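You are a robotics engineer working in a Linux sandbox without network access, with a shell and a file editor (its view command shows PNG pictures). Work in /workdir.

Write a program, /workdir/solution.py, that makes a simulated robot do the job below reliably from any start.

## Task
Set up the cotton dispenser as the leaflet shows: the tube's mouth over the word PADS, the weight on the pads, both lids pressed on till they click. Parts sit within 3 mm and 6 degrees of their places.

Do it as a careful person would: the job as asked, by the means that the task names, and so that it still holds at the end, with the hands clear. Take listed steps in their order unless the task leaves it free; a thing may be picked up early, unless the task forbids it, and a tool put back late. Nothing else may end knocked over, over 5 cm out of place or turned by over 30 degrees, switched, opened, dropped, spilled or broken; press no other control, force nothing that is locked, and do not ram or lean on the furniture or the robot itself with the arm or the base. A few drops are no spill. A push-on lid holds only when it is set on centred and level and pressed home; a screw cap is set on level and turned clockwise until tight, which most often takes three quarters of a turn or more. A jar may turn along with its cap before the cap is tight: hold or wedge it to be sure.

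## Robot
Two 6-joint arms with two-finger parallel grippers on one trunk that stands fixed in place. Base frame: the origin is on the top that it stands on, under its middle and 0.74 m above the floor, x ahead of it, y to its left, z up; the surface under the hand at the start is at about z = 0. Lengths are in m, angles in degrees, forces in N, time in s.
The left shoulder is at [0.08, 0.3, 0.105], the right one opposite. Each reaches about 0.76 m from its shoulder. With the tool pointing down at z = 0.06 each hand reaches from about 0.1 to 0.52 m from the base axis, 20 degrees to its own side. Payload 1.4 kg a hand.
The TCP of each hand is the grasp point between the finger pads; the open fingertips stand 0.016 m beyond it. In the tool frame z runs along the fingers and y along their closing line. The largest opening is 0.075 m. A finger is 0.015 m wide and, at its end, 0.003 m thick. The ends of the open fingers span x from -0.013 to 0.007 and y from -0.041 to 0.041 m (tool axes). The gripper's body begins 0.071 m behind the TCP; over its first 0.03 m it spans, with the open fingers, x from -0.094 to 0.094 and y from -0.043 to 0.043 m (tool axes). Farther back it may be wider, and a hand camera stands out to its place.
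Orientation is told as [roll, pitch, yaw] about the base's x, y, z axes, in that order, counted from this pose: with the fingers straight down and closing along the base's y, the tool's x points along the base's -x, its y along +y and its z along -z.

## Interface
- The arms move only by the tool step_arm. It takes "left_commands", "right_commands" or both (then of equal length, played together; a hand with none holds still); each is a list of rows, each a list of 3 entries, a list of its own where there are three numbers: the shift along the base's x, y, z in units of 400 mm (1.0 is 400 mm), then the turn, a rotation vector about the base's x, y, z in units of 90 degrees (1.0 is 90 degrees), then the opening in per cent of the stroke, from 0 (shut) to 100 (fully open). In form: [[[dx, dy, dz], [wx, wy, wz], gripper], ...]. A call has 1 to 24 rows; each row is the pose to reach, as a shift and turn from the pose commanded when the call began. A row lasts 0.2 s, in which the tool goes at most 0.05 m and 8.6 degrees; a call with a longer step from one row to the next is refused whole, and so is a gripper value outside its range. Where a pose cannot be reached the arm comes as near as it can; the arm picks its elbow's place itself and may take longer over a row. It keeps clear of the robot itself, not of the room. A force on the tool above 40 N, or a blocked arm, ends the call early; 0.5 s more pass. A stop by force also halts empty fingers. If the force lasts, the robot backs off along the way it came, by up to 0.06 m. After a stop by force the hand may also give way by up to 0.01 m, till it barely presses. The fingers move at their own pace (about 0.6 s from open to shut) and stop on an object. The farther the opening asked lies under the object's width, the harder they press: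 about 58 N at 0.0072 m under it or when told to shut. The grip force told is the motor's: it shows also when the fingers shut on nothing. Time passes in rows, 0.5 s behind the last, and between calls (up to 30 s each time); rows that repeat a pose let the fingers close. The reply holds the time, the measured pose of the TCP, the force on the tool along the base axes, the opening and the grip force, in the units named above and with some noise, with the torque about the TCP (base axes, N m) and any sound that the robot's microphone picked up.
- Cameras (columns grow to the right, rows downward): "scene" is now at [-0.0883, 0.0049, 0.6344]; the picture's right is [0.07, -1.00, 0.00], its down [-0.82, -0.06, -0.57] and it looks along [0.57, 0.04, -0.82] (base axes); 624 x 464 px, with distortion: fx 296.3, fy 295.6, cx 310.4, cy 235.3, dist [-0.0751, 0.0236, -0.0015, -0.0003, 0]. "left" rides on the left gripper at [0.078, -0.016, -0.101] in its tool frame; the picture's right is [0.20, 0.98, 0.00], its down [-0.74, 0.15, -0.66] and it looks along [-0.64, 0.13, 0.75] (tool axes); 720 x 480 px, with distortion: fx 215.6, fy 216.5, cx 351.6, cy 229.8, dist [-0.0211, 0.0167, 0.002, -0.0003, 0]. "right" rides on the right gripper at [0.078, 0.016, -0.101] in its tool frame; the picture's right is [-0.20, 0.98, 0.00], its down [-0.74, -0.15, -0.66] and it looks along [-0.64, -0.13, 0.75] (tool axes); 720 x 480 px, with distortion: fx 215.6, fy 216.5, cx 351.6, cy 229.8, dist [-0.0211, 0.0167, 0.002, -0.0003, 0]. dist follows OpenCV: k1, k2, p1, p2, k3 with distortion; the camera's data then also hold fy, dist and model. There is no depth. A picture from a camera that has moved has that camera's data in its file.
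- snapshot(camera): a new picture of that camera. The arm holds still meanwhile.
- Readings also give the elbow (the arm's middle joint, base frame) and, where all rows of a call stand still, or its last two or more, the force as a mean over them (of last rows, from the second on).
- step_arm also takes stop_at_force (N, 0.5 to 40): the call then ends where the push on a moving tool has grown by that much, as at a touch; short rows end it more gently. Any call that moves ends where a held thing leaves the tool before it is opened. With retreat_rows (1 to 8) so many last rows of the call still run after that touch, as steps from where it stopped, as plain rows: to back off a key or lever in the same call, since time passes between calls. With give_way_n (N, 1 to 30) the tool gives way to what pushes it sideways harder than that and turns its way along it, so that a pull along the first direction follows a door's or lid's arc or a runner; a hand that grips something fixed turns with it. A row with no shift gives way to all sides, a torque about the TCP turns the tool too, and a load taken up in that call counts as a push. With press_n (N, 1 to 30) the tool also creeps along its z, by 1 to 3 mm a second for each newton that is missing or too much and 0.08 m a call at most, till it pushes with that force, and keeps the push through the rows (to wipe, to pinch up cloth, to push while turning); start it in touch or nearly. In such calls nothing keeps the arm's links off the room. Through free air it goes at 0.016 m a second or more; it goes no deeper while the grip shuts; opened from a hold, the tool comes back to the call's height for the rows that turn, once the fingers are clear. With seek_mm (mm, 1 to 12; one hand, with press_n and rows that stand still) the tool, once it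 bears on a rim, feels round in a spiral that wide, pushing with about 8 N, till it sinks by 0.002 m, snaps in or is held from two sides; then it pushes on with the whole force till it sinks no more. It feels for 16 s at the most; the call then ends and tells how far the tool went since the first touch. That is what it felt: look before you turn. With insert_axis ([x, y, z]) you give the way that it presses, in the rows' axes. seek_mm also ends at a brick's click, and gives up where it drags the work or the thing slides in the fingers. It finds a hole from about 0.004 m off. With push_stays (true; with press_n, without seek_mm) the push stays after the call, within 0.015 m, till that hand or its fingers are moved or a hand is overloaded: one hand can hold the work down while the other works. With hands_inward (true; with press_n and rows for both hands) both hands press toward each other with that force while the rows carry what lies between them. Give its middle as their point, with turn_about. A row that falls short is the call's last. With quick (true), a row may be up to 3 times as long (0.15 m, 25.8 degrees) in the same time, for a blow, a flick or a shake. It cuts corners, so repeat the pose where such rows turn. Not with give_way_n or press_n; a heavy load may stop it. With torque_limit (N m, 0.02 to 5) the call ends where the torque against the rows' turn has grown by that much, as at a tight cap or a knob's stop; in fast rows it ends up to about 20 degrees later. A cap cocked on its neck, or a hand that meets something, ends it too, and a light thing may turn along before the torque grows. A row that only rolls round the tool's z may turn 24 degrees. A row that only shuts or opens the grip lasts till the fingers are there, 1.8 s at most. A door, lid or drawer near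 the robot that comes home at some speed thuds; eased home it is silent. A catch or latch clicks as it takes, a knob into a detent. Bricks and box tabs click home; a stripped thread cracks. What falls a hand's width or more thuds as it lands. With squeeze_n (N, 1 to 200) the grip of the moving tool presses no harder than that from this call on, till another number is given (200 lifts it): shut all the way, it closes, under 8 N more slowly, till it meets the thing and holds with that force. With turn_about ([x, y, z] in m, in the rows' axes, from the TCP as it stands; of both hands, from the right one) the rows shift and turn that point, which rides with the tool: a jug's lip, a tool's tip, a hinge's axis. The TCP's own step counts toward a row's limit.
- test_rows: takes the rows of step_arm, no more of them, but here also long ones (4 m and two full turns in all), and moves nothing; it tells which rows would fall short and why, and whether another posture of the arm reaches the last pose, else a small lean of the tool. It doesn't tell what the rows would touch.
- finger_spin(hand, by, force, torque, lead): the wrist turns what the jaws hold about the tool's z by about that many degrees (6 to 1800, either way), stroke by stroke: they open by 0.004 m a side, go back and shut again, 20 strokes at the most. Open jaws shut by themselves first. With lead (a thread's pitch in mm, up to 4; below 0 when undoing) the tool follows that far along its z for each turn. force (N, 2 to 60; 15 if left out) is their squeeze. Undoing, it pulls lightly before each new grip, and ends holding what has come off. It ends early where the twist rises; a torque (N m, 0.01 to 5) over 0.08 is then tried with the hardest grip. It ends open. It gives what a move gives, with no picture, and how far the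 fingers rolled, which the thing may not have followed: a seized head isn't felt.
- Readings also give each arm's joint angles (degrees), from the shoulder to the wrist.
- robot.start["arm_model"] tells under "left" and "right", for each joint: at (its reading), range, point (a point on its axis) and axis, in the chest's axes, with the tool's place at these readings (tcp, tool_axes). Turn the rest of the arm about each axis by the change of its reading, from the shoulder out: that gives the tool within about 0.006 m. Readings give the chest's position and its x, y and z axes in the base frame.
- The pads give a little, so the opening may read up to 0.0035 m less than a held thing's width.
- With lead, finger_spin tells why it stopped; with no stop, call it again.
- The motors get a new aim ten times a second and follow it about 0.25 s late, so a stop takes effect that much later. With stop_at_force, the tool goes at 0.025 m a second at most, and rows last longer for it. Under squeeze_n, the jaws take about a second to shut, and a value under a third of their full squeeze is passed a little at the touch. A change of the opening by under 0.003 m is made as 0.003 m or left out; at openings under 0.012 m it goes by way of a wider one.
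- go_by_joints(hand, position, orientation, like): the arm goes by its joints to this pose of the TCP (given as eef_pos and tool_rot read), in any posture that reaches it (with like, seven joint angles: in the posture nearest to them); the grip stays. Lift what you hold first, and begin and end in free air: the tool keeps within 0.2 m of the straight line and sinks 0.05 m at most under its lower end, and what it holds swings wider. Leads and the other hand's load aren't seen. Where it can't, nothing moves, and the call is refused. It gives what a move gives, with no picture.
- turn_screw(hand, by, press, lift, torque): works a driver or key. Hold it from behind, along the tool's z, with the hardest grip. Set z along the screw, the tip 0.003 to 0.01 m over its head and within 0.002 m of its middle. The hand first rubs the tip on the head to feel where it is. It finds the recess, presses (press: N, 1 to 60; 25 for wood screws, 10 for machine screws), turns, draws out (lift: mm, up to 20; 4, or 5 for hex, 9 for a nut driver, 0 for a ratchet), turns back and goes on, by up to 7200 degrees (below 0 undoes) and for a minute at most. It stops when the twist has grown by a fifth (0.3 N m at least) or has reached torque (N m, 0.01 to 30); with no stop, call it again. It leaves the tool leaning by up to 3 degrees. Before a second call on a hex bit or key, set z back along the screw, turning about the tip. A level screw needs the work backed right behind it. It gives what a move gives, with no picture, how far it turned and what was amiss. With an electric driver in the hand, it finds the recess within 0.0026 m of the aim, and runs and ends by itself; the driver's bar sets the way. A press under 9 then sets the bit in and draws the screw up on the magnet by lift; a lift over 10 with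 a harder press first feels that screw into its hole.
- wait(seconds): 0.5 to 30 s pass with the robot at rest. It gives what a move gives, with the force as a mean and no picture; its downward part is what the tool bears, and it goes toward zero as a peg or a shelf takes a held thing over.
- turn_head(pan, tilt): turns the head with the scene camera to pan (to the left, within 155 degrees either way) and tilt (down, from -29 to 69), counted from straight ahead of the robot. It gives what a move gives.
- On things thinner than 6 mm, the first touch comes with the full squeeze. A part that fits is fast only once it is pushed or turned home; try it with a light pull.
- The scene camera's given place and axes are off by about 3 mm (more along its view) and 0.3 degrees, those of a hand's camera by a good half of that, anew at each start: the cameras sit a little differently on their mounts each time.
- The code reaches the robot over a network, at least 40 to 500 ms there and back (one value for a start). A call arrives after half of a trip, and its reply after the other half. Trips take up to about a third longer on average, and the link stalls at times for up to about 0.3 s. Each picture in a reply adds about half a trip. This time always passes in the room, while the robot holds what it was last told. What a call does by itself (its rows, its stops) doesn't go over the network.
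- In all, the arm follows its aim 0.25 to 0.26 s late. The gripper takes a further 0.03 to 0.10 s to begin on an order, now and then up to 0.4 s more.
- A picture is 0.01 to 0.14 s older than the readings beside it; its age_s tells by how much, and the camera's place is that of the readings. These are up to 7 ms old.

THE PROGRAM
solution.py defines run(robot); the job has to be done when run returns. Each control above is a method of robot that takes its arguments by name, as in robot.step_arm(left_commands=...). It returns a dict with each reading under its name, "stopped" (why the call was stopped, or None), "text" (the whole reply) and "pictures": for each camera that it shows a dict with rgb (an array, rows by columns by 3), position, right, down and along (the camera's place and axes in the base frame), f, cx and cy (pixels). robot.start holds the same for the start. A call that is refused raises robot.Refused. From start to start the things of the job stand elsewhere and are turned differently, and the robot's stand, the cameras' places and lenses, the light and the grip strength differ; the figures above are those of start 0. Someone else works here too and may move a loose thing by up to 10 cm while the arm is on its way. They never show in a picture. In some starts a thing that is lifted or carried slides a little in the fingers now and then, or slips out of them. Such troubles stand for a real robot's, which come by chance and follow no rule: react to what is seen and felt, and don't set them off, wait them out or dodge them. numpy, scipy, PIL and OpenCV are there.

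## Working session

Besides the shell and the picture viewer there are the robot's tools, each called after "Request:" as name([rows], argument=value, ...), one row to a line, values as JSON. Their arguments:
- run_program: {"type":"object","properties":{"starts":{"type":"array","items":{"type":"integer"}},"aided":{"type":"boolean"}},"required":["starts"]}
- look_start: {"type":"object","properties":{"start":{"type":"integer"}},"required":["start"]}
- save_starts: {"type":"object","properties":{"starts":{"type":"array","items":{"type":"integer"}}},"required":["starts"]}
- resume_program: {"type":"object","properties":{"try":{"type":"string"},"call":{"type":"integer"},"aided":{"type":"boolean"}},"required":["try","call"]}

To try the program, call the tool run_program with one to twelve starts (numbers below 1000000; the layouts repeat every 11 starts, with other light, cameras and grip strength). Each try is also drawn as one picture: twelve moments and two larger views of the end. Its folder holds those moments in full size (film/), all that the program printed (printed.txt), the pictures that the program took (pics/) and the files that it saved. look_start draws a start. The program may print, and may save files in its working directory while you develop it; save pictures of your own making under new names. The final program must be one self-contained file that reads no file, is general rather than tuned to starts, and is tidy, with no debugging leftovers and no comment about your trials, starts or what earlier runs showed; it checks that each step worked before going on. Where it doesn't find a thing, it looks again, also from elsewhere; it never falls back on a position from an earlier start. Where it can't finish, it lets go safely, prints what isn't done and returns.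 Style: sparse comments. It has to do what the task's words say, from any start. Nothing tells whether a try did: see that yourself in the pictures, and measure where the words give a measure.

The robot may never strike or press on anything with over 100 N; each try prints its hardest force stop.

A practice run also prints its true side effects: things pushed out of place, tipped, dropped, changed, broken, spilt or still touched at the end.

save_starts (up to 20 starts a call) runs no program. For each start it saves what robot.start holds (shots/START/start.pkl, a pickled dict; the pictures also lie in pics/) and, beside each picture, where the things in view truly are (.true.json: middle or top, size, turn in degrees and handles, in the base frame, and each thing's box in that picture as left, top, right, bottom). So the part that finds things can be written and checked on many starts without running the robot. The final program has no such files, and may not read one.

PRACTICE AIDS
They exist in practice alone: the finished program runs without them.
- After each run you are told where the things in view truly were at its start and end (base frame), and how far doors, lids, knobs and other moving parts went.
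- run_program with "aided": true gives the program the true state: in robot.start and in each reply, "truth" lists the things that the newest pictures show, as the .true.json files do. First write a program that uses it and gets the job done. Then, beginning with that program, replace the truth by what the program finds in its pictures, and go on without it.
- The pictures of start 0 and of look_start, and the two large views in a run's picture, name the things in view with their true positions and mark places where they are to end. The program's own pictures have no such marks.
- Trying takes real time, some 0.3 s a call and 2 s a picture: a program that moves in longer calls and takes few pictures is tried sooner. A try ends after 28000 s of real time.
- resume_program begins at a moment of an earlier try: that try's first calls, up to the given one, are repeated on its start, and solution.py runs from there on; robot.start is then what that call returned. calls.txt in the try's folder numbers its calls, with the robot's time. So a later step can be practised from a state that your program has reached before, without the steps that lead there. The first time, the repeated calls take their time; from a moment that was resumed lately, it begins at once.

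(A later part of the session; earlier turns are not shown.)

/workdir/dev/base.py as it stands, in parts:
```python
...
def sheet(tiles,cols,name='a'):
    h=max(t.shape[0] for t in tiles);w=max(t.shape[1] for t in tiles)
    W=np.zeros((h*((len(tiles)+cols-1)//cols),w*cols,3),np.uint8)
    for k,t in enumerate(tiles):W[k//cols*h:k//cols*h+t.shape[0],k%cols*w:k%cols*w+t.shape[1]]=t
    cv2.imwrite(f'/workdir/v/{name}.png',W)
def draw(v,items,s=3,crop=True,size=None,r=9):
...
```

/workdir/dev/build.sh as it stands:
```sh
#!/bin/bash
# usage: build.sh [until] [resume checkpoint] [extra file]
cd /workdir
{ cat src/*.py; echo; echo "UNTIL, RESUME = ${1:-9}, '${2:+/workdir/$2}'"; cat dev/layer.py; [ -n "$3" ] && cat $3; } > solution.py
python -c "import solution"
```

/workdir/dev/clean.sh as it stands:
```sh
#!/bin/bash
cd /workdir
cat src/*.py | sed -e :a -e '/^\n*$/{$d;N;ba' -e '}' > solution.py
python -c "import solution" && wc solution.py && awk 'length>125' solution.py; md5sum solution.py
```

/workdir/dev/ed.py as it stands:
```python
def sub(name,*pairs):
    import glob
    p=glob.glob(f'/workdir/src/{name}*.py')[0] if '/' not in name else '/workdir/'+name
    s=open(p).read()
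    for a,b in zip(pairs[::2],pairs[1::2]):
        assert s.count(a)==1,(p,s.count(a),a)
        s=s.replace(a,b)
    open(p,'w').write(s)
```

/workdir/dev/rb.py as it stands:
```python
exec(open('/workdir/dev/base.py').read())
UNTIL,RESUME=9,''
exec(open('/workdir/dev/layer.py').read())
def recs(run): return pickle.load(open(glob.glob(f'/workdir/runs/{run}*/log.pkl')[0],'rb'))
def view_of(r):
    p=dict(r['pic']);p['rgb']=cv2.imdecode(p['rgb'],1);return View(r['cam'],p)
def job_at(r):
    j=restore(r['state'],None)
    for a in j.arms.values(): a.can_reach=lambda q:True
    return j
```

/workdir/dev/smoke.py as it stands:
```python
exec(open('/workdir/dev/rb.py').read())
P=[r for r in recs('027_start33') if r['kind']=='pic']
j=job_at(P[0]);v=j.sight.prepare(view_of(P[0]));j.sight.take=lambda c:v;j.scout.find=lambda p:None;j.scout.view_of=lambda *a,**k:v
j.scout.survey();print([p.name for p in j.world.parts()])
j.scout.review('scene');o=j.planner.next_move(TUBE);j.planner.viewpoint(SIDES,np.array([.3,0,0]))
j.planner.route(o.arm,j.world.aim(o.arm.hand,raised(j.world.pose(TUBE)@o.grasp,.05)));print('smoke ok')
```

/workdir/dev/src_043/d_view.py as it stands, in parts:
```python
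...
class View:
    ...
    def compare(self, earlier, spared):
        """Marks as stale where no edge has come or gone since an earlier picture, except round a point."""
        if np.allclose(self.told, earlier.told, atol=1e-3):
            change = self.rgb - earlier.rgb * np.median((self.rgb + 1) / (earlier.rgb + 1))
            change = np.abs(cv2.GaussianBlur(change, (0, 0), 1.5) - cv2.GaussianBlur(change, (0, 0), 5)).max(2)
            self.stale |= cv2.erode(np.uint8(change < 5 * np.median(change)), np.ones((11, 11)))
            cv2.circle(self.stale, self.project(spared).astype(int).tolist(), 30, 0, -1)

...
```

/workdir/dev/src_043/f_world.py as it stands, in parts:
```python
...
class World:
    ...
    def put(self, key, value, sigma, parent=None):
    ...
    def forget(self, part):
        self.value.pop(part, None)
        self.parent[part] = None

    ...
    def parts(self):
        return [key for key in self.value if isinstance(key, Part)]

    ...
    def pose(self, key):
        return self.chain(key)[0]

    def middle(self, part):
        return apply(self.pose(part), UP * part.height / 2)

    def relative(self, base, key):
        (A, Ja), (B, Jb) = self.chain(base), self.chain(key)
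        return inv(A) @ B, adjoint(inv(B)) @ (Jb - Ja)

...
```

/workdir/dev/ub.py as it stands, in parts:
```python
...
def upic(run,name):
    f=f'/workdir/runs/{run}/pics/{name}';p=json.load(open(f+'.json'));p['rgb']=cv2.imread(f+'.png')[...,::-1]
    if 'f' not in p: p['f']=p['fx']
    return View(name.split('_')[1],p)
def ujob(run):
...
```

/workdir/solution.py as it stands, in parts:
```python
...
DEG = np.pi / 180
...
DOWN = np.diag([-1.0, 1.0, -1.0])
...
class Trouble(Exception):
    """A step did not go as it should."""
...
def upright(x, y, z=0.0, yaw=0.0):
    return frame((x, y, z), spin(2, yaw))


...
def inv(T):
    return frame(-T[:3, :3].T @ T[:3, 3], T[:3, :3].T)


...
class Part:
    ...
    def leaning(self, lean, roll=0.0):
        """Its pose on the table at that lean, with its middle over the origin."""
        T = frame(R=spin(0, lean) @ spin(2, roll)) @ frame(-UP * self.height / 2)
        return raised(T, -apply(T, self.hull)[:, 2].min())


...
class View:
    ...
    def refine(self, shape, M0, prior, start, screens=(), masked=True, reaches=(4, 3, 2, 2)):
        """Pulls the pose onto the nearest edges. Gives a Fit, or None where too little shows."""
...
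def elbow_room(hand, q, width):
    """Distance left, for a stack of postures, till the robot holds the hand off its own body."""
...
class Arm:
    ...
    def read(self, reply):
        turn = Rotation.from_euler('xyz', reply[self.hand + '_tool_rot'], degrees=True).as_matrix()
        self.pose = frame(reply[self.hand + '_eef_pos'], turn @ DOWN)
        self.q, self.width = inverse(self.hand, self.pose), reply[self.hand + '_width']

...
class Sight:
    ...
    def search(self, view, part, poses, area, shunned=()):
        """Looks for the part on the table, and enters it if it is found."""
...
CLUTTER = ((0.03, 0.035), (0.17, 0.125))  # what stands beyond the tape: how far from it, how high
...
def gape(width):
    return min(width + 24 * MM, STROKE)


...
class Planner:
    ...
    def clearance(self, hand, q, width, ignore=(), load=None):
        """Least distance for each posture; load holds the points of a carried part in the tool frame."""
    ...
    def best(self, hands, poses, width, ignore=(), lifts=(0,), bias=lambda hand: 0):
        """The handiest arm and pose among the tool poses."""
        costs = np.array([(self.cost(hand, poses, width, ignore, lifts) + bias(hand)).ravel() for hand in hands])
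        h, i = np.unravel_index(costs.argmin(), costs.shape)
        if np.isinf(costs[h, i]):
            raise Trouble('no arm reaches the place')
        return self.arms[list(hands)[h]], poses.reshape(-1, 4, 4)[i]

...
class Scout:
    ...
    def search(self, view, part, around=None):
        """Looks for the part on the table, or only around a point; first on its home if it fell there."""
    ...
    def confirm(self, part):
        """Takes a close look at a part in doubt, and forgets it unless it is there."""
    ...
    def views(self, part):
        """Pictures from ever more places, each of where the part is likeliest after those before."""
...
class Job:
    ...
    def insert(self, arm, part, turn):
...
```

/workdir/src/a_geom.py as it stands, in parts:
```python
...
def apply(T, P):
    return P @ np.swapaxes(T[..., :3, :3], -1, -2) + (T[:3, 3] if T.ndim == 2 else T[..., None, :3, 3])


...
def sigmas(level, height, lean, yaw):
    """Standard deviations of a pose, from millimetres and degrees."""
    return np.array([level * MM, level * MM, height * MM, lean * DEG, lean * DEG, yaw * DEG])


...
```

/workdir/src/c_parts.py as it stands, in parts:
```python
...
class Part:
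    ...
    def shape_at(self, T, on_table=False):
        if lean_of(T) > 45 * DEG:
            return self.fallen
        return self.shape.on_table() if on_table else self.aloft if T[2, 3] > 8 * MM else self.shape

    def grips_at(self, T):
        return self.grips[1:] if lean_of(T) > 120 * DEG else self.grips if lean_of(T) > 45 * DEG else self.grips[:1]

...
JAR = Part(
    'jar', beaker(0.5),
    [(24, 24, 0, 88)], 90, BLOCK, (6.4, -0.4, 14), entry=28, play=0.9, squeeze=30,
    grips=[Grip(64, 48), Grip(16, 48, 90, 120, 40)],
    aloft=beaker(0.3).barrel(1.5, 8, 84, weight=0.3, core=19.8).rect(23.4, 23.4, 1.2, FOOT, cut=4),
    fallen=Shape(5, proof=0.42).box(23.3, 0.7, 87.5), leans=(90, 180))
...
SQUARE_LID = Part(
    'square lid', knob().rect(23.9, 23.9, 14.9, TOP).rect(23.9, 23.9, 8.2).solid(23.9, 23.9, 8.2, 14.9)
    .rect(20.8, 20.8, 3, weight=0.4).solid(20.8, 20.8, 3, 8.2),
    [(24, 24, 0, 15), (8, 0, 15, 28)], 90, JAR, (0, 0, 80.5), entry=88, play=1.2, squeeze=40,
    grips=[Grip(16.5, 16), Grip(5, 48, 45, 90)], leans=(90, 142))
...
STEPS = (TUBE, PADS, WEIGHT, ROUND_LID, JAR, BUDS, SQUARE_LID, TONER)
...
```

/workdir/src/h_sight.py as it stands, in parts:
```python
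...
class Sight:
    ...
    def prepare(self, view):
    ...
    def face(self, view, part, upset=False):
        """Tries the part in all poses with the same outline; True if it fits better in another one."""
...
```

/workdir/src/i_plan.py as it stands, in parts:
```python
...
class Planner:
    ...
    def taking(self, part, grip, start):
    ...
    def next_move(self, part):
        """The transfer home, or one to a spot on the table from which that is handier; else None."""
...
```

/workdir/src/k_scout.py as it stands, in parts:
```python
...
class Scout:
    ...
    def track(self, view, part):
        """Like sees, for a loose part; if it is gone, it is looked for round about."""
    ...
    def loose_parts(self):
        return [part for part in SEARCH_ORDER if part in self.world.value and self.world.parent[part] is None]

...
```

```bash
cd /workdir && python - <<'E'
import sys; sys.path.insert(0,'dev')
from ed import sub
sub('d_', """        fits = [self.refine(shape, M, prior, s, screens, masked, (5, 4, 3) if span.max() > 12 else (3,)) for s in starts]
""", """        reaches = (5, 4, 3) if span.max() > 12 else (3,)
        fits = [self.refine(shape, M, prior, start, screens, masked, reaches) for start in starts]
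""")
sub('g_', """                turn = Rotation.from_matrix(T[:3, :3] @ DOWN).as_euler('xyz', degrees=True)
                self.read(self.robot.go_by_joints(hand=self.hand, position=T[:3, 3].tolist(), orientation=turn.tolist()))
""", """                turn = Rotation.from_matrix(T[:3, :3] @ DOWN).as_euler('xyz', degrees=True).tolist()
                self.read(self.robot.go_by_joints(hand=self.hand, position=T[:3, 3].tolist(), orientation=turn))
""")
sub('h_', """        poses += list(upright(0, 0, 0, np.arange(0, period, 24 if low else 12) * DEG) @ part.leaning(lean * DEG, roll * DEG))
""", """        yaws = np.arange(0, period, 24 if low else 12) * DEG
        poses.extend(upright(0, 0, 0, yaws) @ part.leaning(lean * DEG, roll * DEG))
""")
sub('i_', """        gaps += [np.hypot((P[..., 1] - self.tape + far).clip(0), (P[..., 2] - high).clip(0)) + 0.01 for far, high in CLUTTER]
""", """        for far, high in CLUTTER:
            gaps.append(np.hypot((P[..., 1] - self.tape + far).clip(0), (P[..., 2] - high).clip(0)) + 0.01)
""", """        return self.best([arm.hand], spots @ inv(hold), gape(arm.width), [part], (0, 0.03), lambda hand: 5 * far)[1] @ hold
""", """        _, T = self.best([arm.hand], spots @ inv(hold), gape(arm.width), [part], (0, 0.03), lambda hand: 5 * far)
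        return T @ hold
""", """            gap = np.minimum(self.clearance(hand, path, arm.width, load=load), elbow_room(hand, path, arm.width) + 0.002)
""", """            room = elbow_room(hand, path, arm.width) + 0.002
            gap = np.minimum(self.clearance(hand, path, arm.width, load=load), room)
""")
sub('k_', """        if not self.confirm(part) and not any(self.search(view, part) and self.confirm(part) for view in self.views(part)):
            raise Trouble(f'the {part.name} is nowhere to be seen')
""", """        if self.confirm(part):
            return
        for view in self.views(part):
            if self.search(view, part) and self.confirm(part):
                return
        raise Trouble(f'the {part.name} is nowhere to be seen')
""")
E
dev/build.sh && python dev/smoke.py; dev/clean.sh; awk 'length>120' solution.py | wc -l; cp -r src dev/src_046; cp solution.py dev/candidate_046.py
```

```text
['leaflet', 'leaflet', 'block', 'toner', 'bud sheaf', 'round lid', 'square lid', 'pad stack', 'tube', 'weight']
smoke ok
 1936 12194 95508 solution.py
b337b53a8f70f7421ae28f0b848e1107  solution.py
1
```

```bash
cd /workdir && python - <<'E'
import sys; sys.path.insert(0,'dev')
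from ed import sub
sub('j_', '''"""Takes the tool the last millimetres. Beside the robot's own body the jaws narrow, and nearly there will do."""''',
 '''"""Takes the tool the last millimetres; beside the robot's body the jaws narrow, and nearly there will do."""''')
E
dev/clean.sh; awk 'length>120' solution.py | wc -l; rm -rf dev/src_046; cp -r src dev/src_046; cp solution.py dev/candidate_046.py
```

```text
 1936 12193 95504 solution.py
72adda807871c3b87563483c58a9ac53  solution.py
0
```

Request:
run_program(starts=[149,150,151,152,153,154,155,156,157,158,159])

```text
start 149: the program ran to its end; ended at 576 s after 320 calls; force stops 0; side effects: none; picture: runs/046_start149/film.png
truly, at the start (base frame, m): dispenser block middle [0.386, 0.102, 0.014], turned -98.0 degrees; pad tube middle [0.376, 0.277, 0.059], turned -47.0 degrees; cotton pad stack middle [0.339, 0.415, 0.033], turned -74.0 degrees; steel weight middle [0.177, 0.238, 0.012], turned -91.0 degrees; square bud jar middle [0.385, -0.144, 0.044], turned -80.0 degrees; cotton bud sheaf middle [0.416, -0.295, 0.037], turned -59.0 degrees; toner bottle middle [0.505, -0.193, 0.053], turned -54.0 degrees; round bamboo lid middle [0.232, 0.362, 0.014], turned -112.0 degrees; square bamboo lid middle [0.28, -0.154, 0.014], turned -54.0 degrees; wipe drawer middle [0.445, -0.372, 0.015], turned -89.0 degrees; wipe drawer middle [0.29, -0.37, 0.015], turned -92.0 degrees; wipe drawer middle [0.285, -0.46, 0.015], turned -88.0 degrees; green unit frame middle [0.388, -0.555, 0.059], turned -90.0 degrees; dispenser leaflet middle [0.581, 0.127, 0.133], turned -91.0 degrees; drawer unit leaflet middle [0.599, -0.645, 0.133], turned -90.0 degrees
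truly, at the end (base frame, m): dispenser block middle [0.386, 0.102, 0.014], turned -98.0 degrees; pad tube middle [0.394, 0.164, 0.073], turned -99.0 degrees; cotton pad stack middle [0.395, 0.164, 0.065], turned 173.0 degrees; steel weight middle [0.394, 0.163, 0.109], turned -121.0 degrees; square bud jar middle [0.385, 0.096, 0.058], turned -7.0 degrees; cotton bud sheaf middle [0.385, 0.096, 0.056], turned 2.0 degrees; toner bottle middle [0.376, 0.036, 0.067], turned -99.0 degrees; round bamboo lid middle [0.394, 0.164, 0.139], turned 180.0 degrees; square bamboo lid middle [0.385, 0.096, 0.109], turned -7.0 degrees

start 150: the program ran to its end; ended at 613 s after 316 calls; force stops 0; side effects: none; picture: runs/046_start150/film.png
truly, at the start (base frame, m): dispenser block middle [0.26, 0.273, 0.014], turned -98.0 degrees; pad tube middle [0.423, 0.445, 0.059], turned -75.0 degrees; cotton pad stack middle [0.443, 0.526, 0.033], turned -89.0 degrees; steel weight middle [0.136, 0.383, 0.012], turned -62.0 degrees; square bud jar middle [0.377, 0.034, 0.044], turned -82.0 degrees; cotton bud sheaf middle [0.157, -0.078, 0.037], turned -119.0 degrees; toner bottle middle [0.365, -0.134, 0.053], turned -108.0 degrees; round bamboo lid middle [0.231, 0.459, 0.014], turned -114.0 degrees; square bamboo lid middle [0.12, 0.003, 0.014], turned -80.0 degrees; wipe drawer middle [0.395, -0.222, 0.015], turned -89.0 degrees; green unit frame middle [0.338, -0.405, 0.059], turned -90.0 degrees; wipe drawer middle [0.235, -0.31, 0.015], turned -88.0 degrees; wipe drawer middle [0.24, -0.22, 0.015], turned -92.0 degrees; drawer unit leaflet middle [0.549, -0.495, 0.133], turned -90.0 degrees
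truly, at the end (base frame, m): dispenser block middle [0.26, 0.273, 0.014], turned -98.0 degrees; pad tube middle [0.268, 0.334, 0.073], turned -98.0 degrees; cotton pad stack middle [0.268, 0.335, 0.065], turned -111.0 degrees; steel weight middle [0.268, 0.334, 0.109], turned -137.0 degrees; square bud jar middle [0.26, 0.267, 0.058], turned -8.0 degrees; cotton bud sheaf middle [0.26, 0.267, 0.056], turned -6.0 degrees; toner bottle middle [0.251, 0.208, 0.067], turned -97.0 degrees; round bamboo lid middle [0.268, 0.335, 0.14], turned -145.0 degrees; square bamboo lid middle [0.26, 0.267, 0.109], turned -8.0 degrees

start 151: the program ran to its end; ended at 547 s after 326 calls; force stops 0; side effects: none; picture: runs/046_start151/film.png
truly, at the start (base frame, m): dispenser block middle [0.297, 0.122, 0.014], turned -59.0 degrees; pad tube middle [0.36, 0.294, 0.059], turned -78.0 degrees; cotton pad stack middle [0.325, 0.404, 0.033], turned -63.0 degrees; steel weight middle [0.256, 0.283, 0.012], turned -93.0 degrees; square bud jar middle [0.472, -0.101, 0.044], turned -97.0 degrees; cotton bud sheaf middle [0.314, -0.282, 0.037], turned -113.0 degrees; toner bottle middle [0.454, -0.233, 0.053], turned -85.0 degrees; round bamboo lid middle [0.166, 0.307, 0.014], turned -82.0 degrees; square bamboo lid middle [0.333, -0.173, 0.014], turned -52.0 degrees; wipe drawer middle [0.445, -0.372, 0.015], turned -89.0 degrees; wipe drawer middle [0.29, -0.37, 0.015], turned -92.0 degrees; dispenser leaflet middle [0.556, 0.182, 0.133], turned -89.0 degrees; wipe drawer middle [0.285, -0.46, 0.015], turned -88.0 degrees; green unit frame middle [0.388, -0.555, 0.059], turned -90.0 degrees; drawer unit leaflet middle [0.599, -0.645, 0.133],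 turned -90.0 degrees
truly, at the end (base frame, m): dispenser block middle [0.297, 0.122, 0.014], turned -59.0 degrees; pad tube middle [0.265, 0.176, 0.073], turned -60.0 degrees; cotton pad stack middle [0.265, 0.175, 0.065], turned 178.0 degrees; steel weight middle [0.265, 0.177, 0.109], turned -131.0 degrees; square bud jar middle [0.3, 0.117, 0.058], turned 32.0 degrees; cotton bud sheaf middle [0.3, 0.117, 0.056], turned -29.0 degrees; toner bottle middle [0.331, 0.066, 0.067], turned -61.0 degrees; round bamboo lid middle [0.265, 0.176, 0.14], turned -149.0 degrees; square bamboo lid middle [0.3, 0.117, 0.109], turned -58.0 degrees

start 152: the program ran to its end; ended at 559 s after 335 calls; force stops 0; side effects: none; picture: runs/046_start152/film.png
truly, at the start (base frame, m): dispenser block middle [0.39, 0.106, 0.014], turned -81.0 degrees; pad tube middle [0.458, 0.312, 0.059], turned -51.0 degrees; cotton pad stack middle [0.269, 0.415, 0.033], turned -114.0 degrees; steel weight middle [0.206, 0.197, 0.012], turned -128.0 degrees; square bud jar middle [0.424, -0.131, 0.044], turned -115.0 degrees; cotton bud sheaf middle [0.198, -0.226, 0.037], turned -75.0 degrees; toner bottle middle [0.448, -0.254, 0.053], turned -84.0 degrees; round bamboo lid middle [0.162, 0.31, 0.014], turned -76.0 degrees; square bamboo lid middle [0.255, -0.121, 0.014], turned -101.0 degrees; wipe drawer middle [0.445, -0.372, 0.015], turned -89.0 degrees; wipe drawer middle [0.29, -0.37, 0.015], turned -92.0 degrees; wipe drawer middle [0.285, -0.46, 0.015], turned -88.0 degrees; green unit frame middle [0.388, -0.555, 0.059], turned -90.0 degrees; dispenser leaflet middle [0.594, 0.025, 0.133], turned -88.0 degrees; drawer unit leaflet middle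 [0.599, -0.645, 0.133], turned -90.0 degrees
truly, at the end (base frame, m): dispenser block middle [0.39, 0.106, 0.014], turned -81.0 degrees; pad tube middle [0.38, 0.167, 0.073], turned -82.0 degrees; cotton pad stack middle [0.38, 0.165, 0.065], turned 141.0 degrees; steel weight middle [0.38, 0.167, 0.109], turned -134.0 degrees; square bud jar middle [0.391, 0.1, 0.058], turned -80.0 degrees; cotton bud sheaf middle [0.389, 0.101, 0.056], turned -5.0 degrees; toner bottle middle [0.4, 0.04, 0.067], turned -83.0 degrees; round bamboo lid middle [0.38, 0.167, 0.139], turned -165.0 degrees; square bamboo lid middle [0.391, 0.1, 0.109], turned 10.0 degrees

start 153: the program ran to its end; ended at 805 s after 287 calls; force stops 0; side effects: none; picture: runs/046_start153/film.png
truly, at the start (base frame, m): dispenser block middle [0.282, 0.125, 0.014], turned -93.0 degrees; pad tube middle [0.407, 0.309, 0.059], turned -85.0 degrees; cotton pad stack middle [0.415, 0.411, 0.033], turned -81.0 degrees; steel weight middle [0.205, 0.303, 0.012], turned -117.0 degrees; square bud jar middle [0.344, -0.14, 0.044], turned -95.0 degrees; cotton bud sheaf middle [0.145, -0.234, 0.037], turned -104.0 degrees; toner bottle middle [0.359, -0.217, 0.053], turned -65.0 degrees; round bamboo lid middle [0.217, 0.417, 0.014], turned -52.0 degrees; square bamboo lid middle [0.199, -0.135, 0.014], turned -54.0 degrees; wipe drawer middle [0.395, -0.322, 0.015], turned -89.0 degrees; wipe drawer middle [0.24, -0.32, 0.015], turned -92.0 degrees; wipe drawer middle [0.235, -0.41, 0.015], turned -88.0 degrees; green unit frame middle [0.338, -0.505, 0.059], turned -90.0 degrees; dispenser leaflet middle [0.525, 0.03, 0.133], turned -97.0 degrees; drawer unit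 leaflet middle [0.549, -0.595, 0.133], turned -90.0 degrees
truly, at the end (base frame, m): dispenser block middle [0.282, 0.125, 0.014], turned -93.0 degrees; pad tube middle [0.285, 0.187, 0.073], turned -95.0 degrees; cotton pad stack middle [0.284, 0.187, 0.065], turned -131.0 degrees; steel weight middle [0.285, 0.186, 0.109], turned 178.0 degrees; square bud jar middle [0.253, -0.168, 0.031], turned -67.0 degrees; cotton bud sheaf middle [0.145, -0.234, 0.037], turned -104.0 degrees; toner bottle middle [0.359, -0.217, 0.053], turned -65.0 degrees; round bamboo lid middle [0.285, 0.187, 0.139], turned -139.0 degrees; square bamboo lid middle [0.196, -0.134, 0.014], turned -54.0 degrees
Setback: the right arm was stopped (stopped in row 5 (right hand): the held thing left the tool; the commanded pose is now the measured one).
Setback: no arm can bring the jar to its place.
Setback: no arm can bring the jar to its place.
Setback: no arm can bring the jar to its place.
Setback: no arm can bring the jar to its place.
Not done: jar, bud sheaf, square lid, toner.

start 154: the program ran to its end; ended at 573 s after 332 calls; force stops 0; side effects: none; picture: runs/046_start154/film.png
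truly, at the start (base frame, m): dispenser block middle [0.355, 0.114, 0.014], turned -121.0 degrees; pad tube middle [0.324, 0.285, 0.059], turned -24.0 degrees; cotton pad stack middle [0.234, 0.347, 0.033], turned -112.0 degrees; steel weight middle [0.168, 0.183, 0.012], turned -74.0 degrees; square bud jar middle [0.499, -0.148, 0.044], turned -88.0 degrees; cotton bud sheaf middle [0.426, -0.297, 0.037], turned -82.0 degrees; toner bottle middle [0.511, -0.257, 0.053], turned -64.0 degrees; square bamboo lid middle [0.207, -0.197, 0.014], turned -89.0 degrees; wipe drawer middle [0.445, -0.372, 0.015], turned -89.0 degrees; wipe drawer middle [0.29, -0.37, 0.015], turned -92.0 degrees; wipe drawer middle [0.285, -0.46, 0.015], turned -88.0 degrees; dispenser leaflet middle [0.595, 0.116, 0.133], turned -93.0 degrees; green unit frame middle [0.388, -0.555, 0.059], turned -90.0 degrees; drawer unit leaflet middle [0.599, -0.645, 0.133], turned -90.0 degrees
truly, at the end (base frame, m): dispenser block middle [0.355, 0.114, 0.014], turned -121.0 degrees; pad tube middle [0.386, 0.167, 0.073], turned -122.0 degrees; cotton pad stack middle [0.386, 0.167, 0.065], turned -166.0 degrees; steel weight middle [0.385, 0.166, 0.109], turned -76.0 degrees; square bud jar middle [0.351, 0.109, 0.058], turned -30.0 degrees; cotton bud sheaf middle [0.352, 0.109, 0.056], turned -30.0 degrees; toner bottle middle [0.321, 0.057, 0.067], turned -123.0 degrees; round bamboo lid middle [0.386, 0.167, 0.139], turned 169.0 degrees; square bamboo lid middle [0.351, 0.109, 0.109], turned -30.0 degrees

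start 155: the program ran to its end; ended at 505 s after 303 calls; force stops 0; side effects: none; picture: runs/046_start155/film.png
truly, at the start (base frame, m): dispenser block middle [0.371, 0.115, 0.014], turned -105.0 degrees; pad tube middle [0.374, 0.288, 0.059], turned -59.0 degrees; cotton pad stack middle [0.482, 0.385, 0.033], turned -92.0 degrees; steel weight middle [0.252, 0.285, 0.012], turned -95.0 degrees; square bud jar middle [0.465, -0.215, 0.044], turned -93.0 degrees; cotton bud sheaf middle [0.341, -0.254, 0.037], turned -84.0 degrees; toner bottle middle [0.519, -0.291, 0.053], turned -71.0 degrees; round bamboo lid middle [0.244, 0.366, 0.014], turned -123.0 degrees; square bamboo lid middle [0.211, -0.216, 0.014], turned -116.0 degrees; wipe drawer middle [0.445, -0.372, 0.015], turned -89.0 degrees; wipe drawer middle [0.29, -0.37, 0.015], turned -92.0 degrees; wipe drawer middle [0.285, -0.46, 0.015], turned -88.0 degrees; green unit frame middle [0.388, -0.555, 0.059], turned -90.0 degrees; dispenser leaflet middle [0.58, 0.046, 0.133], turned -93.0 degrees; drawer unit leaflet middle [0.599, -0.645, 0.133], turned -90.0 degrees
truly, at the end (base frame, m): dispenser block middle [0.371, 0.115, 0.014], turned -105.0 degrees; pad tube middle [0.386, 0.175, 0.073], turned -105.0 degrees; cotton pad stack middle [0.387, 0.175, 0.065], turned -122.0 degrees; steel weight middle [0.385, 0.175, 0.109], turned -125.0 degrees; square bud jar middle [0.369, 0.109, 0.058], turned -15.0 degrees; cotton bud sheaf middle [0.369, 0.109, 0.056], turned -39.0 degrees; toner bottle middle [0.354, 0.051, 0.067], turned -106.0 degrees; round bamboo lid middle [0.386, 0.175, 0.139], turned -176.0 degrees; square bamboo lid middle [0.369, 0.109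, 0.109], turned -15.0 degrees

start 156: the program ran to its end; ended at 616 s after 317 calls; force stops 0; side effects: none; picture: runs/046_start156/film.png
truly, at the start (base frame, m): dispenser block middle [0.321, 0.108, 0.014], turned -58.0 degrees; pad tube middle [0.284, 0.283, 0.059], turned -21.0 degrees; cotton pad stack middle [0.27, 0.399, 0.033], turned -83.0 degrees; steel weight middle [0.18, 0.232, 0.012], turned -78.0 degrees; square bud jar middle [0.403, -0.173, 0.044], turned -67.0 degrees; cotton bud sheaf middle [0.342, -0.294, 0.037], turned -120.0 degrees; toner bottle middle [0.454, -0.24, 0.053], turned -91.0 degrees; round bamboo lid middle [0.182, 0.365, 0.014], turned -102.0 degrees; square bamboo lid middle [0.172, -0.106, 0.014], turned -106.0 degrees; wipe drawer middle [0.445, -0.372, 0.015], turned -89.0 degrees; wipe drawer middle [0.29, -0.37, 0.015], turned -92.0 degrees; wipe drawer middle [0.285, -0.46, 0.015], turned -88.0 degrees; green unit frame middle [0.388, -0.555, 0.059], turned -90.0 degrees; dispenser leaflet middle [0.582, 0.02, 0.133], turned -90.0 degrees; drawer unit leaflet middle [0.599, -0.645, 0.133], turned -90.0 degrees
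truly, at the end (base frame, m): dispenser block middle [0.321, 0.108, 0.014], turned -58.0 degrees; pad tube middle [0.289, 0.16, 0.073], turned -58.0 degrees; cotton pad stack middle [0.29, 0.159, 0.065], turned -120.0 degrees; steel weight middle [0.289, 0.161, 0.109], turned -106.0 degrees; square bud jar middle [0.325, 0.103, 0.058], turned 33.0 degrees; cotton bud sheaf middle [0.325, 0.102, 0.056], turned -29.0 degrees; toner bottle middle [0.356, 0.052, 0.067], turned -58.0 degrees; round bamboo lid middle [0.289, 0.16, 0.139], turned 170.0 degrees; square bamboo lid middle [0.325, 0.103, 0.109], turned 33.0 degrees

start 157: the program ran to its end; ended at 654 s after 378 calls; force stops 0; side effects: none; picture: runs/046_start157/film.png
truly, at the start (base frame, m): dispenser block middle [0.342, 0.216, 0.014], turned -88.0 degrees; pad tube middle [0.39, 0.401, 0.059], turned -28.0 degrees; cotton pad stack middle [0.475, 0.393, 0.033], turned -104.0 degrees; steel weight middle [0.186, 0.322, 0.012], turned -54.0 degrees; square bud jar middle [0.358, -0.143, 0.044], turned -87.0 degrees; cotton bud sheaf middle [0.236, -0.147, 0.037], turned -112.0 degrees; toner bottle middle [0.483, -0.199, 0.053], turned -84.0 degrees; square bamboo lid middle [0.25, 0.011, 0.014], turned -84.0 degrees; wipe drawer middle [0.445, -0.272, 0.015], turned -89.0 degrees; wipe drawer middle [0.29, -0.27, 0.015], turned -92.0 degrees; wipe drawer middle [0.285, -0.36, 0.015], turned -88.0 degrees; green unit frame middle [0.388, -0.455, 0.059], turned -90.0 degrees; dispenser leaflet middle [0.548, 0.113, 0.133], turned -85.0 degrees; drawer unit leaflet middle [0.599, -0.545, 0.133], turned -90.0 degrees
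truly, at the end (base frame, m): dispenser block middle [0.342, 0.216, 0.014], turned -88.0 degrees; pad tube middle [0.34, 0.278, 0.073], turned -88.0 degrees; cotton pad stack middle [0.339, 0.278, 0.065], turned -134.0 degrees; steel weight middle [0.339, 0.279, 0.109], turned -104.0 degrees; square bud jar middle [0.342, 0.21, 0.058], turned -89.0 degrees; cotton bud sheaf middle [0.342, 0.211, 0.056], turned -114.0 degrees; toner bottle middle [0.343, 0.151, 0.067], turned -89.0 degrees; round bamboo lid middle [0.34, 0.278, 0.139], turned -158.0 degrees; square bamboo lid middle [0.342, 0.21, 0.109], turned 1.0 degrees
Setback: the pad stack is not where it was.

start 158: the program ran to its end; ended at 520 s after 298 calls; force stops 0; side effects: none; picture: runs/046_start158/film.png
truly, at the start (base frame, m): dispenser block middle [0.376, 0.125, 0.014], turned -66.0 degrees; pad tube middle [0.397, 0.295, 0.059], turned -47.0 degrees; cotton pad stack middle [0.335, 0.408, 0.033], turned -104.0 degrees; steel weight middle [0.178, 0.172, 0.012], turned -69.0 degrees; square bud jar middle [0.392, -0.145, 0.044], turned -131.0 degrees; cotton bud sheaf middle [0.263, -0.163, 0.037], turned -111.0 degrees; toner bottle middle [0.442, -0.278, 0.053], turned -95.0 degrees; round bamboo lid middle [0.252, 0.294, 0.014], turned -105.0 degrees; square bamboo lid middle [0.161, -0.125, 0.014], turned -91.0 degrees; wipe drawer middle [0.445, -0.372, 0.015], turned -89.0 degrees; wipe drawer middle [0.29, -0.37, 0.015], turned -92.0 degrees; wipe drawer middle [0.285, -0.46, 0.015], turned -88.0 degrees; dispenser leaflet middle [0.587, 0.097, 0.133], turned -91.0 degrees; green unit frame middle [0.388, -0.555, 0.059], turned -90.0 degrees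; drawer unit leaflet middle [0.599, -0.645, 0.133], turned -90.0 degrees
truly, at the end (base frame, m): dispenser block middle [0.376, 0.125, 0.014], turned -66.0 degrees; pad tube middle [0.35, 0.182, 0.073], turned -66.0 degrees; cotton pad stack middle [0.351, 0.181, 0.065], turned 152.0 degrees; steel weight middle [0.351, 0.183, 0.109], turned -60.0 degrees; square bud jar middle [0.379, 0.12, 0.058], turned -66.0 degrees; cotton bud sheaf middle [0.379, 0.12, 0.056], turned -63.0 degrees; toner bottle middle [0.402, 0.065, 0.067], turned -68.0 degrees; round bamboo lid middle [0.35, 0.182, 0.139], turned -143.0 degrees; square bamboo lid middle [0.379, 0.12, 0.109], turned 25.0 degrees

start 159: the program ran to its end; ended at 676 s after 333 calls; force stops 0; side effects: none; picture: runs/046_start159/film.png
truly, at the start (base frame, m): dispenser block middle [0.335, 0.129, 0.014], turned -97.0 degrees; pad tube middle [0.359, 0.29, 0.059], turned -52.0 degrees; cotton pad stack middle [0.271, 0.336, 0.033], turned -90.0 degrees; steel weight middle [0.164, 0.279, 0.012], turned -51.0 degrees; square bud jar middle [0.344, -0.148, 0.044], turned -88.0 degrees; cotton bud sheaf middle [0.357, -0.246, 0.037], turned -96.0 degrees; toner bottle middle [0.441, -0.25, 0.053], turned -62.0 degrees; square bamboo lid middle [0.142, -0.063, 0.014], turned -90.0 degrees; wipe drawer middle [0.395, -0.372, 0.015], turned -89.0 degrees; wipe drawer middle [0.24, -0.37, 0.015], turned -92.0 degrees; wipe drawer middle [0.235, -0.46, 0.015], turned -88.0 degrees; green unit frame middle [0.338, -0.555, 0.059], turned -90.0 degrees; dispenser leaflet middle [0.529, 0.033, 0.133], turned -93.0 degrees; drawer unit leaflet middle [0.549, -0.645, 0.133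], turned -90.0 degrees
truly, at the end (base frame, m): dispenser block middle [0.335, 0.129, 0.014], turned -97.0 degrees; pad tube middle [0.342, 0.19, 0.073], turned -96.0 degrees; cotton pad stack middle [0.343, 0.189, 0.065], turned -127.0 degrees; steel weight middle [0.341, 0.191, 0.109], turned -118.0 degrees; square bud jar middle [0.335, 0.123, 0.058], turned -6.0 degrees; cotton bud sheaf middle [0.334, 0.123, 0.056], turned -42.0 degrees; toner bottle middle [0.328, 0.063, 0.067], turned -99.0 degrees; round bamboo lid middle [0.342, 0.19, 0.139], turned -176.0 degrees; square bamboo lid middle [0.335, 0.123, 0.109], turned -7.0 degrees
```

View /workdir/runs/046_start153/film.png

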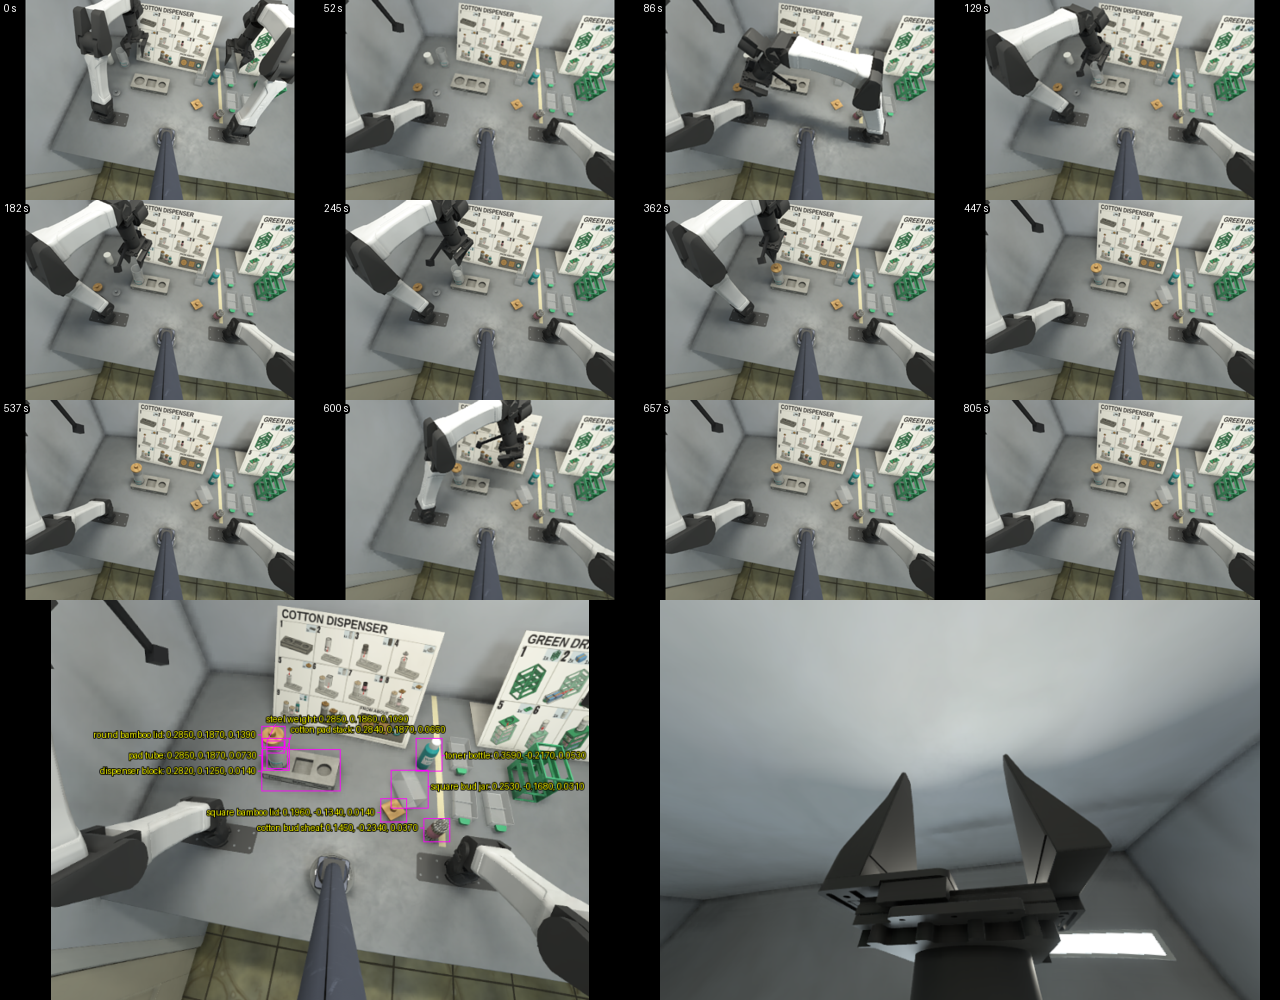

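```bash
cd /workdir && ls runs/046_start153 runs/046_start153/pics | tail -60 | tr '\n' ' '; grep -n "left the tool" runs/046_start153/calls.txt | cut -c1-250; tail -75 runs/046_start153/calls.txt | cut -c1-110 | head -30; cat dev/u2.py; cat dev/xr.py
```

```text
183_left.json 183_left.png 197_left.json 197_left.png 205_left.json 205_left.png 209_left.json 209_left.png 212_left.json 212_left.png 216_left.json 216_left.png 224_scene.json 224_scene.png 230_right.json 230_right.png 232_right.json 232_right.png 246_scene.json 246_scene.png 247_scene.json 247_scene.png 251_right.json 251_right.png 258_scene.json 258_scene.png 259_scene.json 259_scene.png 263_right.json 263_right.png 270_left.json 270_left.png 277_scene.json 277_scene.png 278_scene.json 278_scene.png 282_left.json 282_left.png 288_right.json 288_right.png 292_right.json 292_right.png 295_right.json 295_right.png 301_scene.json 301_scene.png 302_scene.json 302_scene.png 305_left.json 305_left.png 311_right.json 311_right.png 314_right.json 314_right.png 317_right.json 317_right.png 321_right.json 321_right.png 324_right.json 324_right.png 213 398.2 s step_arm
214 398.4 s snapshot
215 398.9 s snapshot
216 424.8 s test_rows
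217 429.1 s step_arm
218 429.3 s snapshot
219 437.9 s step_arm
220 439.2 s step_arm
221 442.0 s step_arm
222 442.3 s test_rows
223 447.3 s step_arm
224 447.5 s snapshot
225 447.9 s snapshot
226 470.9 s test_rows
227 475.2 s step_arm
228 475.4 s snapshot
229 507.0 s step_arm
230 507.3 s test_rows
231 511.8 s step_arm
232 512.1 s test_rows
233 517.2 s step_arm
234 517.4 s snapshot
235 526.8 s step_arm
236 530.4 s step_arm
237 531.7 s step_arm
238 531.9 s test_rows
239 536.8 s step_arm
240 537.0 s snapshot
241 537.5 s snapshot
242 567.1 s test_rows
exec(open('/workdir/dev/base.py').read())
run=sys.argv[1];a,b=map(int,sys.argv[2:4])
calls=[l.split() for l in open(f'/workdir/runs/{run}/calls.txt')]
files=sorted(glob.glob(f'/workdir/runs/{run}/pics/*.json'));files=[f for f in files if 'true' not in f and '/000_' not in f]
st=pickle.load(open('/workdir/shots/0/start.pkl','rb'));mount={}
for h in SIDES:
    T=frame(st[h+'_eef_pos'],Rotation.from_euler('xyz',st[h+'_tool_rot'],degrees=True).as_matrix()@DOWN);mount[h]=inv(T)@View(h,st['pictures'][h]).told
k=0;line=''
for c in calls:
    n=int(c[0])
    if c[3]=='snapshot':
        f=files[k];k+=1;p=json.load(open(f));cam=f.split('_')[-1][:-5]
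        if a<=n<=b:
            s=''
            if cam!='scene':
                T=frame(p['position'],Rotation.from_matrix(np.c_[p['right'],p['down'],p['along']]).as_matrix())@inv(mount[cam]);s=f'{(T[:3,3]*1000).round()} q {(inverse(cam,T)/DEG).round()}'
            print(line,'|',n,c[1],f.split('/')[-1][:-5],s)
        line=''
    else: line+=c[3][0]
D.most = 12; D.cap = 3300
_restore = restore
def restore(b, robot):
    job = _restore(b, robot); n = int(RESUME.split('_')[-1][:-4])
    S = [r for r in pickle.load(open(RESUME.rsplit('/', 1)[0] + '/log.pkl', 'rb')) if r['kind'] == 'pic' and r['cam'] == 'scene' and r['n'] < n]
    job.scout.backdrops = [View('scene', dict(r['pic'], rgb=cv2.imdecode(r['pic']['rgb'], 1))) for r in (S[0], S[-1])]
    return job
```

```bash
cd /workdir && cat dev/mont.py dev/ub.py dev/base.py; python dev/u2.py 046_start153 195 287
```

```text
import sys
from PIL import Image, ImageDraw
# usage: mont.py out cols scale files[:l,t,r,b] ; hand pictures are turned upright (crop given after the turn)
out,cols,sc=sys.argv[1],int(sys.argv[2]),float(sys.argv[3])
ims=[]
for f in sys.argv[4:]:
    f,*c=f.split(':')
    im=Image.open(f).convert('RGB')
    if f.endswith('left.png') or f.endswith('right.png'): im=im.rotate(180)
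    if c: im=im.crop([int(x) for x in c[0].split(',')])
    im=im.resize((int(im.width*sc),int(im.height*sc)),Image.LANCZOS)
    ImageDraw.Draw(im).text((2,2),'/'.join(f.split('/')[-3::2]),fill=(255,255,0))
    ims.append(im)
w=max(i.width for i in ims);h=max(i.height for i in ims)
W=Image.new('RGB',(w*cols,h*((len(ims)+cols-1)//cols)))
for k,i in enumerate(ims):W.paste(i,(w*(k%cols),h*(k//cols)))
W.save('v/'+out+'.png')
# offline replay helpers for unaided runs
exec(open('/workdir/dev/rb.py').read())
def upic(run,name):
    f=f'/workdir/runs/{run}/pics/{name}';p=json.load(open(f+'.json'));p['rgb']=cv2.imread(f+'.png')[...,::-1]
    if 'f' not in p: p['f']=p['fx']
    return View(name.split('_')[1],p)
def ujob(run):
    class R: start=pickle.load(open('/workdir/shots/0/start.pkl','rb'))
    j=Job(R)
    for h,a in j.arms.items():
        a.q=PARKED;a.pose=forward(h,PARKED);j.world.move(h,PARKED,a.heading);a.evidence=1e6*np.eye(3);a.can_reach=lambda q:True
    v=j.sight.prepare(upic(run,'004_scene'));j.scout.backdrops=[v,v];s,p=j.sight,j.planner
    p.wall=s.find_line(v,1,(.39,.9),-MIXES[BRIGHT],10) or p.wall;p.tape=s.find_line(v,1,(-.6,0),MIXES[BAMBOO],6) or p.tape
    for part in (*LEAFLETS,*SEARCH_ORDER): s.search(v,part,stances(part),BACK_OF_TABLE if part in LEAFLETS else p.table())
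    return j
def show(j,v,part,poses,area):
    for sc,T in sorted([f for _,g in groupby(poses,perch_of) for f in j.sight.candidates(v,part,list(g),area)],key=lambda f:-f[0])[:4]: print('   %.2f'%sc,(apply(T,UP*part.height/2)*1000).round(),'lean %.0f'%(lean_of(T)/DEG))
import pickle,sys,time,glob,json
for f in sorted(glob.glob('/workdir/src/*.py')): exec(compile(open(f).read(),f,'exec'))
np.set_printoptions(precision=2,suppress=True,linewidth=170)
TN={'dispenser block':BLOCK,'pad tube':TUBE,'cotton pad stack':PADS,'steel weight':WEIGHT,'round bamboo lid':ROUND_LID,'square bud jar':JAR,'cotton bud sheaf':BUDS,'square bamboo lid':SQUARE_LID,'toner bottle':TONER,'dispenser leaflet':LEAFLETS[0]}
def shot_truth(s):
    T={}
    for c in ('scene','left','right'):
        for t in json.load(open(f'/workdir/shots/{s}/pics/000_{c}.true.json'))['things']:
            if t['name'] in TN: T[TN[t['name']]]=upright(*t['centre'][:2],0,t['yaw']*DEG)
    return T
def sheet(tiles,cols,name='a'):
    h=max(t.shape[0] for t in tiles);w=max(t.shape[1] for t in tiles)
    W=np.zeros((h*((len(tiles)+cols-1)//cols),w*cols,3),np.uint8)
    for k,t in enumerate(tiles):W[k//cols*h:k//cols*h+t.shape[0],k%cols*w:k%cols*w+t.shape[1]]=t
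    cv2.imwrite(f'/workdir/v/{name}.png',W)
def draw(v,items,s=3,crop=True,size=None,r=9):
    im=np.clip(v.rgb[...,::-1]*110/v.level,0,255).astype(np.uint8)
    im[v.covered>0,2]=im[v.covered>0,2]//2+50
    A=np.vstack([v.project(apply(M,v.outline(sh,M,masked=False)[:,:3])) for sh,M in items]+[np.zeros((0,2))])
    if crop and len(A): lo=np.maximum(A.min(0)-12,0).astype(int);hi=np.minimum(A.max(0)+12,v.size).astype(int)
    else: lo=v.size*0;hi=v.size
    if size: s=size/(hi-lo).max()
    im=cv2.resize(im[lo[1]:hi[1],lo[0]:hi[0]],None,fx=s,fy=s,interpolation=cv2.INTER_CUBIC)
    for u in A[:len(A)*(r>0)]: cv2.circle(im,tuple(np.round(((u-lo+.5)*s-.5)*8).astype(int)),r,(0,255,255),-1,cv2.LINE_AA,3)
    return im
def scatter(x,y,bad,s=None,size=520):
    im=np.full((size,size,3),255,np.uint8);lo=np.array([x.min(),y.min()]);hi=np.array([x.max(),y.max()])
    for i in range(len(x)):
        u=(np.array([x[i],y[i]])-lo)/(hi-lo)*(size-60)+40
        cv2.circle(im,(int(u[0]),size-int(u[1])),int(3 if s is None else s[i]),(0,0,255) if bad[i] else (0,160,0),-1)
    for t in np.linspace(0,1,6):
        v=lo+(hi-lo)*t;k=int(t*(size-60)+40)
        cv2.putText(im,'%.3g'%v[0],(k-15,size-10),0,.35,0);cv2.putText(im,'%.3g'%v[1],(0,size-k),0,.35,0)
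    return im
ststs | 199 373.5 230_right [ 342. -140.  131.] q [ 33.  -0.  14. -35. -15. -33.]
s | 201 376.4 232_right [ 341. -138.   90.] q [ 33.   1.  23. -44. -15. -34.]
sssstsssssts | 214 398.4 246_scene 
 | 215 398.9 247_scene 
ts | 218 429.3 251_right [ 211. -191.  174.] q [ 36. -22.  20. -14.  -1.  -4.]
sssts | 224 447.5 258_scene 
 | 225 447.9 259_scene 
ts | 228 475.4 263_right [ 300. -130.  175.] q [ 34.   6.  -4. -12.  -3. -17.]
ststs | 234 517.4 270_left [ 261. -106.  184.] q [-63.  28. -33. -21. -10. -32.]
sssts | 240 537.0 277_scene 
 | 241 537.5 278_scene 
ts | 244 572.2 282_left [335. -56. 183.] q [-51.  29. -35. -17. -14. -44.]
tsts | 249 609.2 288_right [ 438. -225.  172.] q [  8.  16. -15. -20.  17.  43.]
ts | 252 641.8 292_right [ 458. -249.  173.] q [  2.  20. -19. -17.  25.  57.]
ts | 255 644.9 295_right [ 441. -238.  176.] q [  5.  11.  -7. -28.  19.  38.]
sssts | 261 656.4 301_scene 
 | 262 656.9 302_scene 
ts | 265 689.6 305_left [334. -57. 184.] q [-51.  29. -34. -17. -14. -44.]
tsts | 270 728.1 311_right [ 294. -237.  189.] q [ 15.  -8.   7. -11.  -9. -35.]
ts | 273 737.9 314_right [ 301. -284.  184.] q [  4.  -8.   8. -12.   8.  35.]
ts | 276 747.7 317_right [ 448. -232.  174.] q [  7.  20. -20. -15.  20.  53.]
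ts | 279 780.3 321_right [ 465. -265.  175.] q [ -1.  24. -26. -11.  28.  67.]
ts | 282 793.7 324_right [ 454. -236.  173.] q [  6.  20. -20. -17.  18.  46.]
```

View /workdir/runs/046_start153/pics/251_right.png

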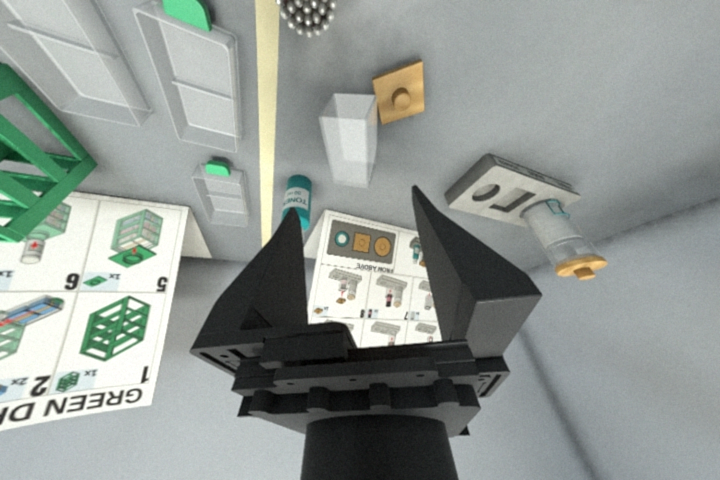

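```bash
cd /workdir && cat dev/rb.py && cat > dev/u3.py <<'E'
exec(open('/workdir/dev/ub.py').read())
run='046_start153'
j=ujob(run);w=j.world;s=j.sight;p=j.planner;sc=j.scout
for part in w.parts(): print(part.name,(w.middle(part)*1000).round())
for part in STEPS[:4]:
    w.put(part,part.seat,sigmas(1,1,1,1),part.home)
w.forget(JAR);sc.lost[JAR]=np.array([.3,-.14,.12])
def rep(t):
    if JAR in w.value:
        T=w.pose(JAR);print(t,(w.middle(JAR)*1000).round(),'axis',T[:3,2].round(2),'up',T[2,:3].round(2),JAR in sc.sure)
    else: print(t,None)
v=s.prepare(upic(run,'247_scene'))
for b in sc.backdrops: v.compare(b,apply(inv(v.told),sc.lost[JAR]*[1,1,0]))
sc.search(v,JAR);rep('scene')
v=s.prepare(upic(run,'251_right'))
for part in sc.loose_parts(): print(part.name,sc.track(v,part))
rep('hand');s.face(v,JAR,True);rep('face')
sheet([draw(v,[(q.shape_at(w.pose(q)),w.relative('right',q)[0]) for q in (JAR,SQUARE_LID)],s=5)],1)
T=w.pose(JAR)
for g in JAR.grips_at(T):
    c=p.taking(JAR,g,T);print(g.tip,c.min((1,2)))
print(p.next_move(JAR))
E
python dev/u3.py
```

```text
exec(open('/workdir/dev/base.py').read())
UNTIL,RESUME=9,''
exec(open('/workdir/dev/layer.py').read())
def recs(run): return pickle.load(open(glob.glob(f'/workdir/runs/{run}*/log.pkl')[0],'rb'))
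def view_of(r):
    p=dict(r['pic']);p['rgb']=cv2.imdecode(p['rgb'],1);return View(r['cam'],p)
def job_at(r):
    j=restore(r['state'],None)
    for a in j.arms.values(): a.can_reach=lambda q:True
    return j
leaflet [503.  31. 142.]
block [285. 123.  14.]
toner [ 365. -222.   53.]
bud sheaf [ 149. -240.   37.]
round lid [220. 416.  14.]
square lid [ 203. -140.   14.]
pad stack [418. 410.  33.]
tube [409. 308.  59.]
jar [ 349. -145.   44.]
scene [ 256. -171.   32.] axis [0.92 0.4  0.01] up [0.35 0.94 0.01] False
block True
toner True
bud sheaf None
square lid True
jar True
hand [ 258. -169.   29.] axis [0.92 0.39 0.  ] up [0.35 0.94 0.  ] True
face [ 259. -170.   29.] axis [-0.93 -0.38  0.  ] up [ 0.34 -0.94  0.  ] True
0.064 [  inf 25.61]
0.016 [1.97 0.75]
None
```

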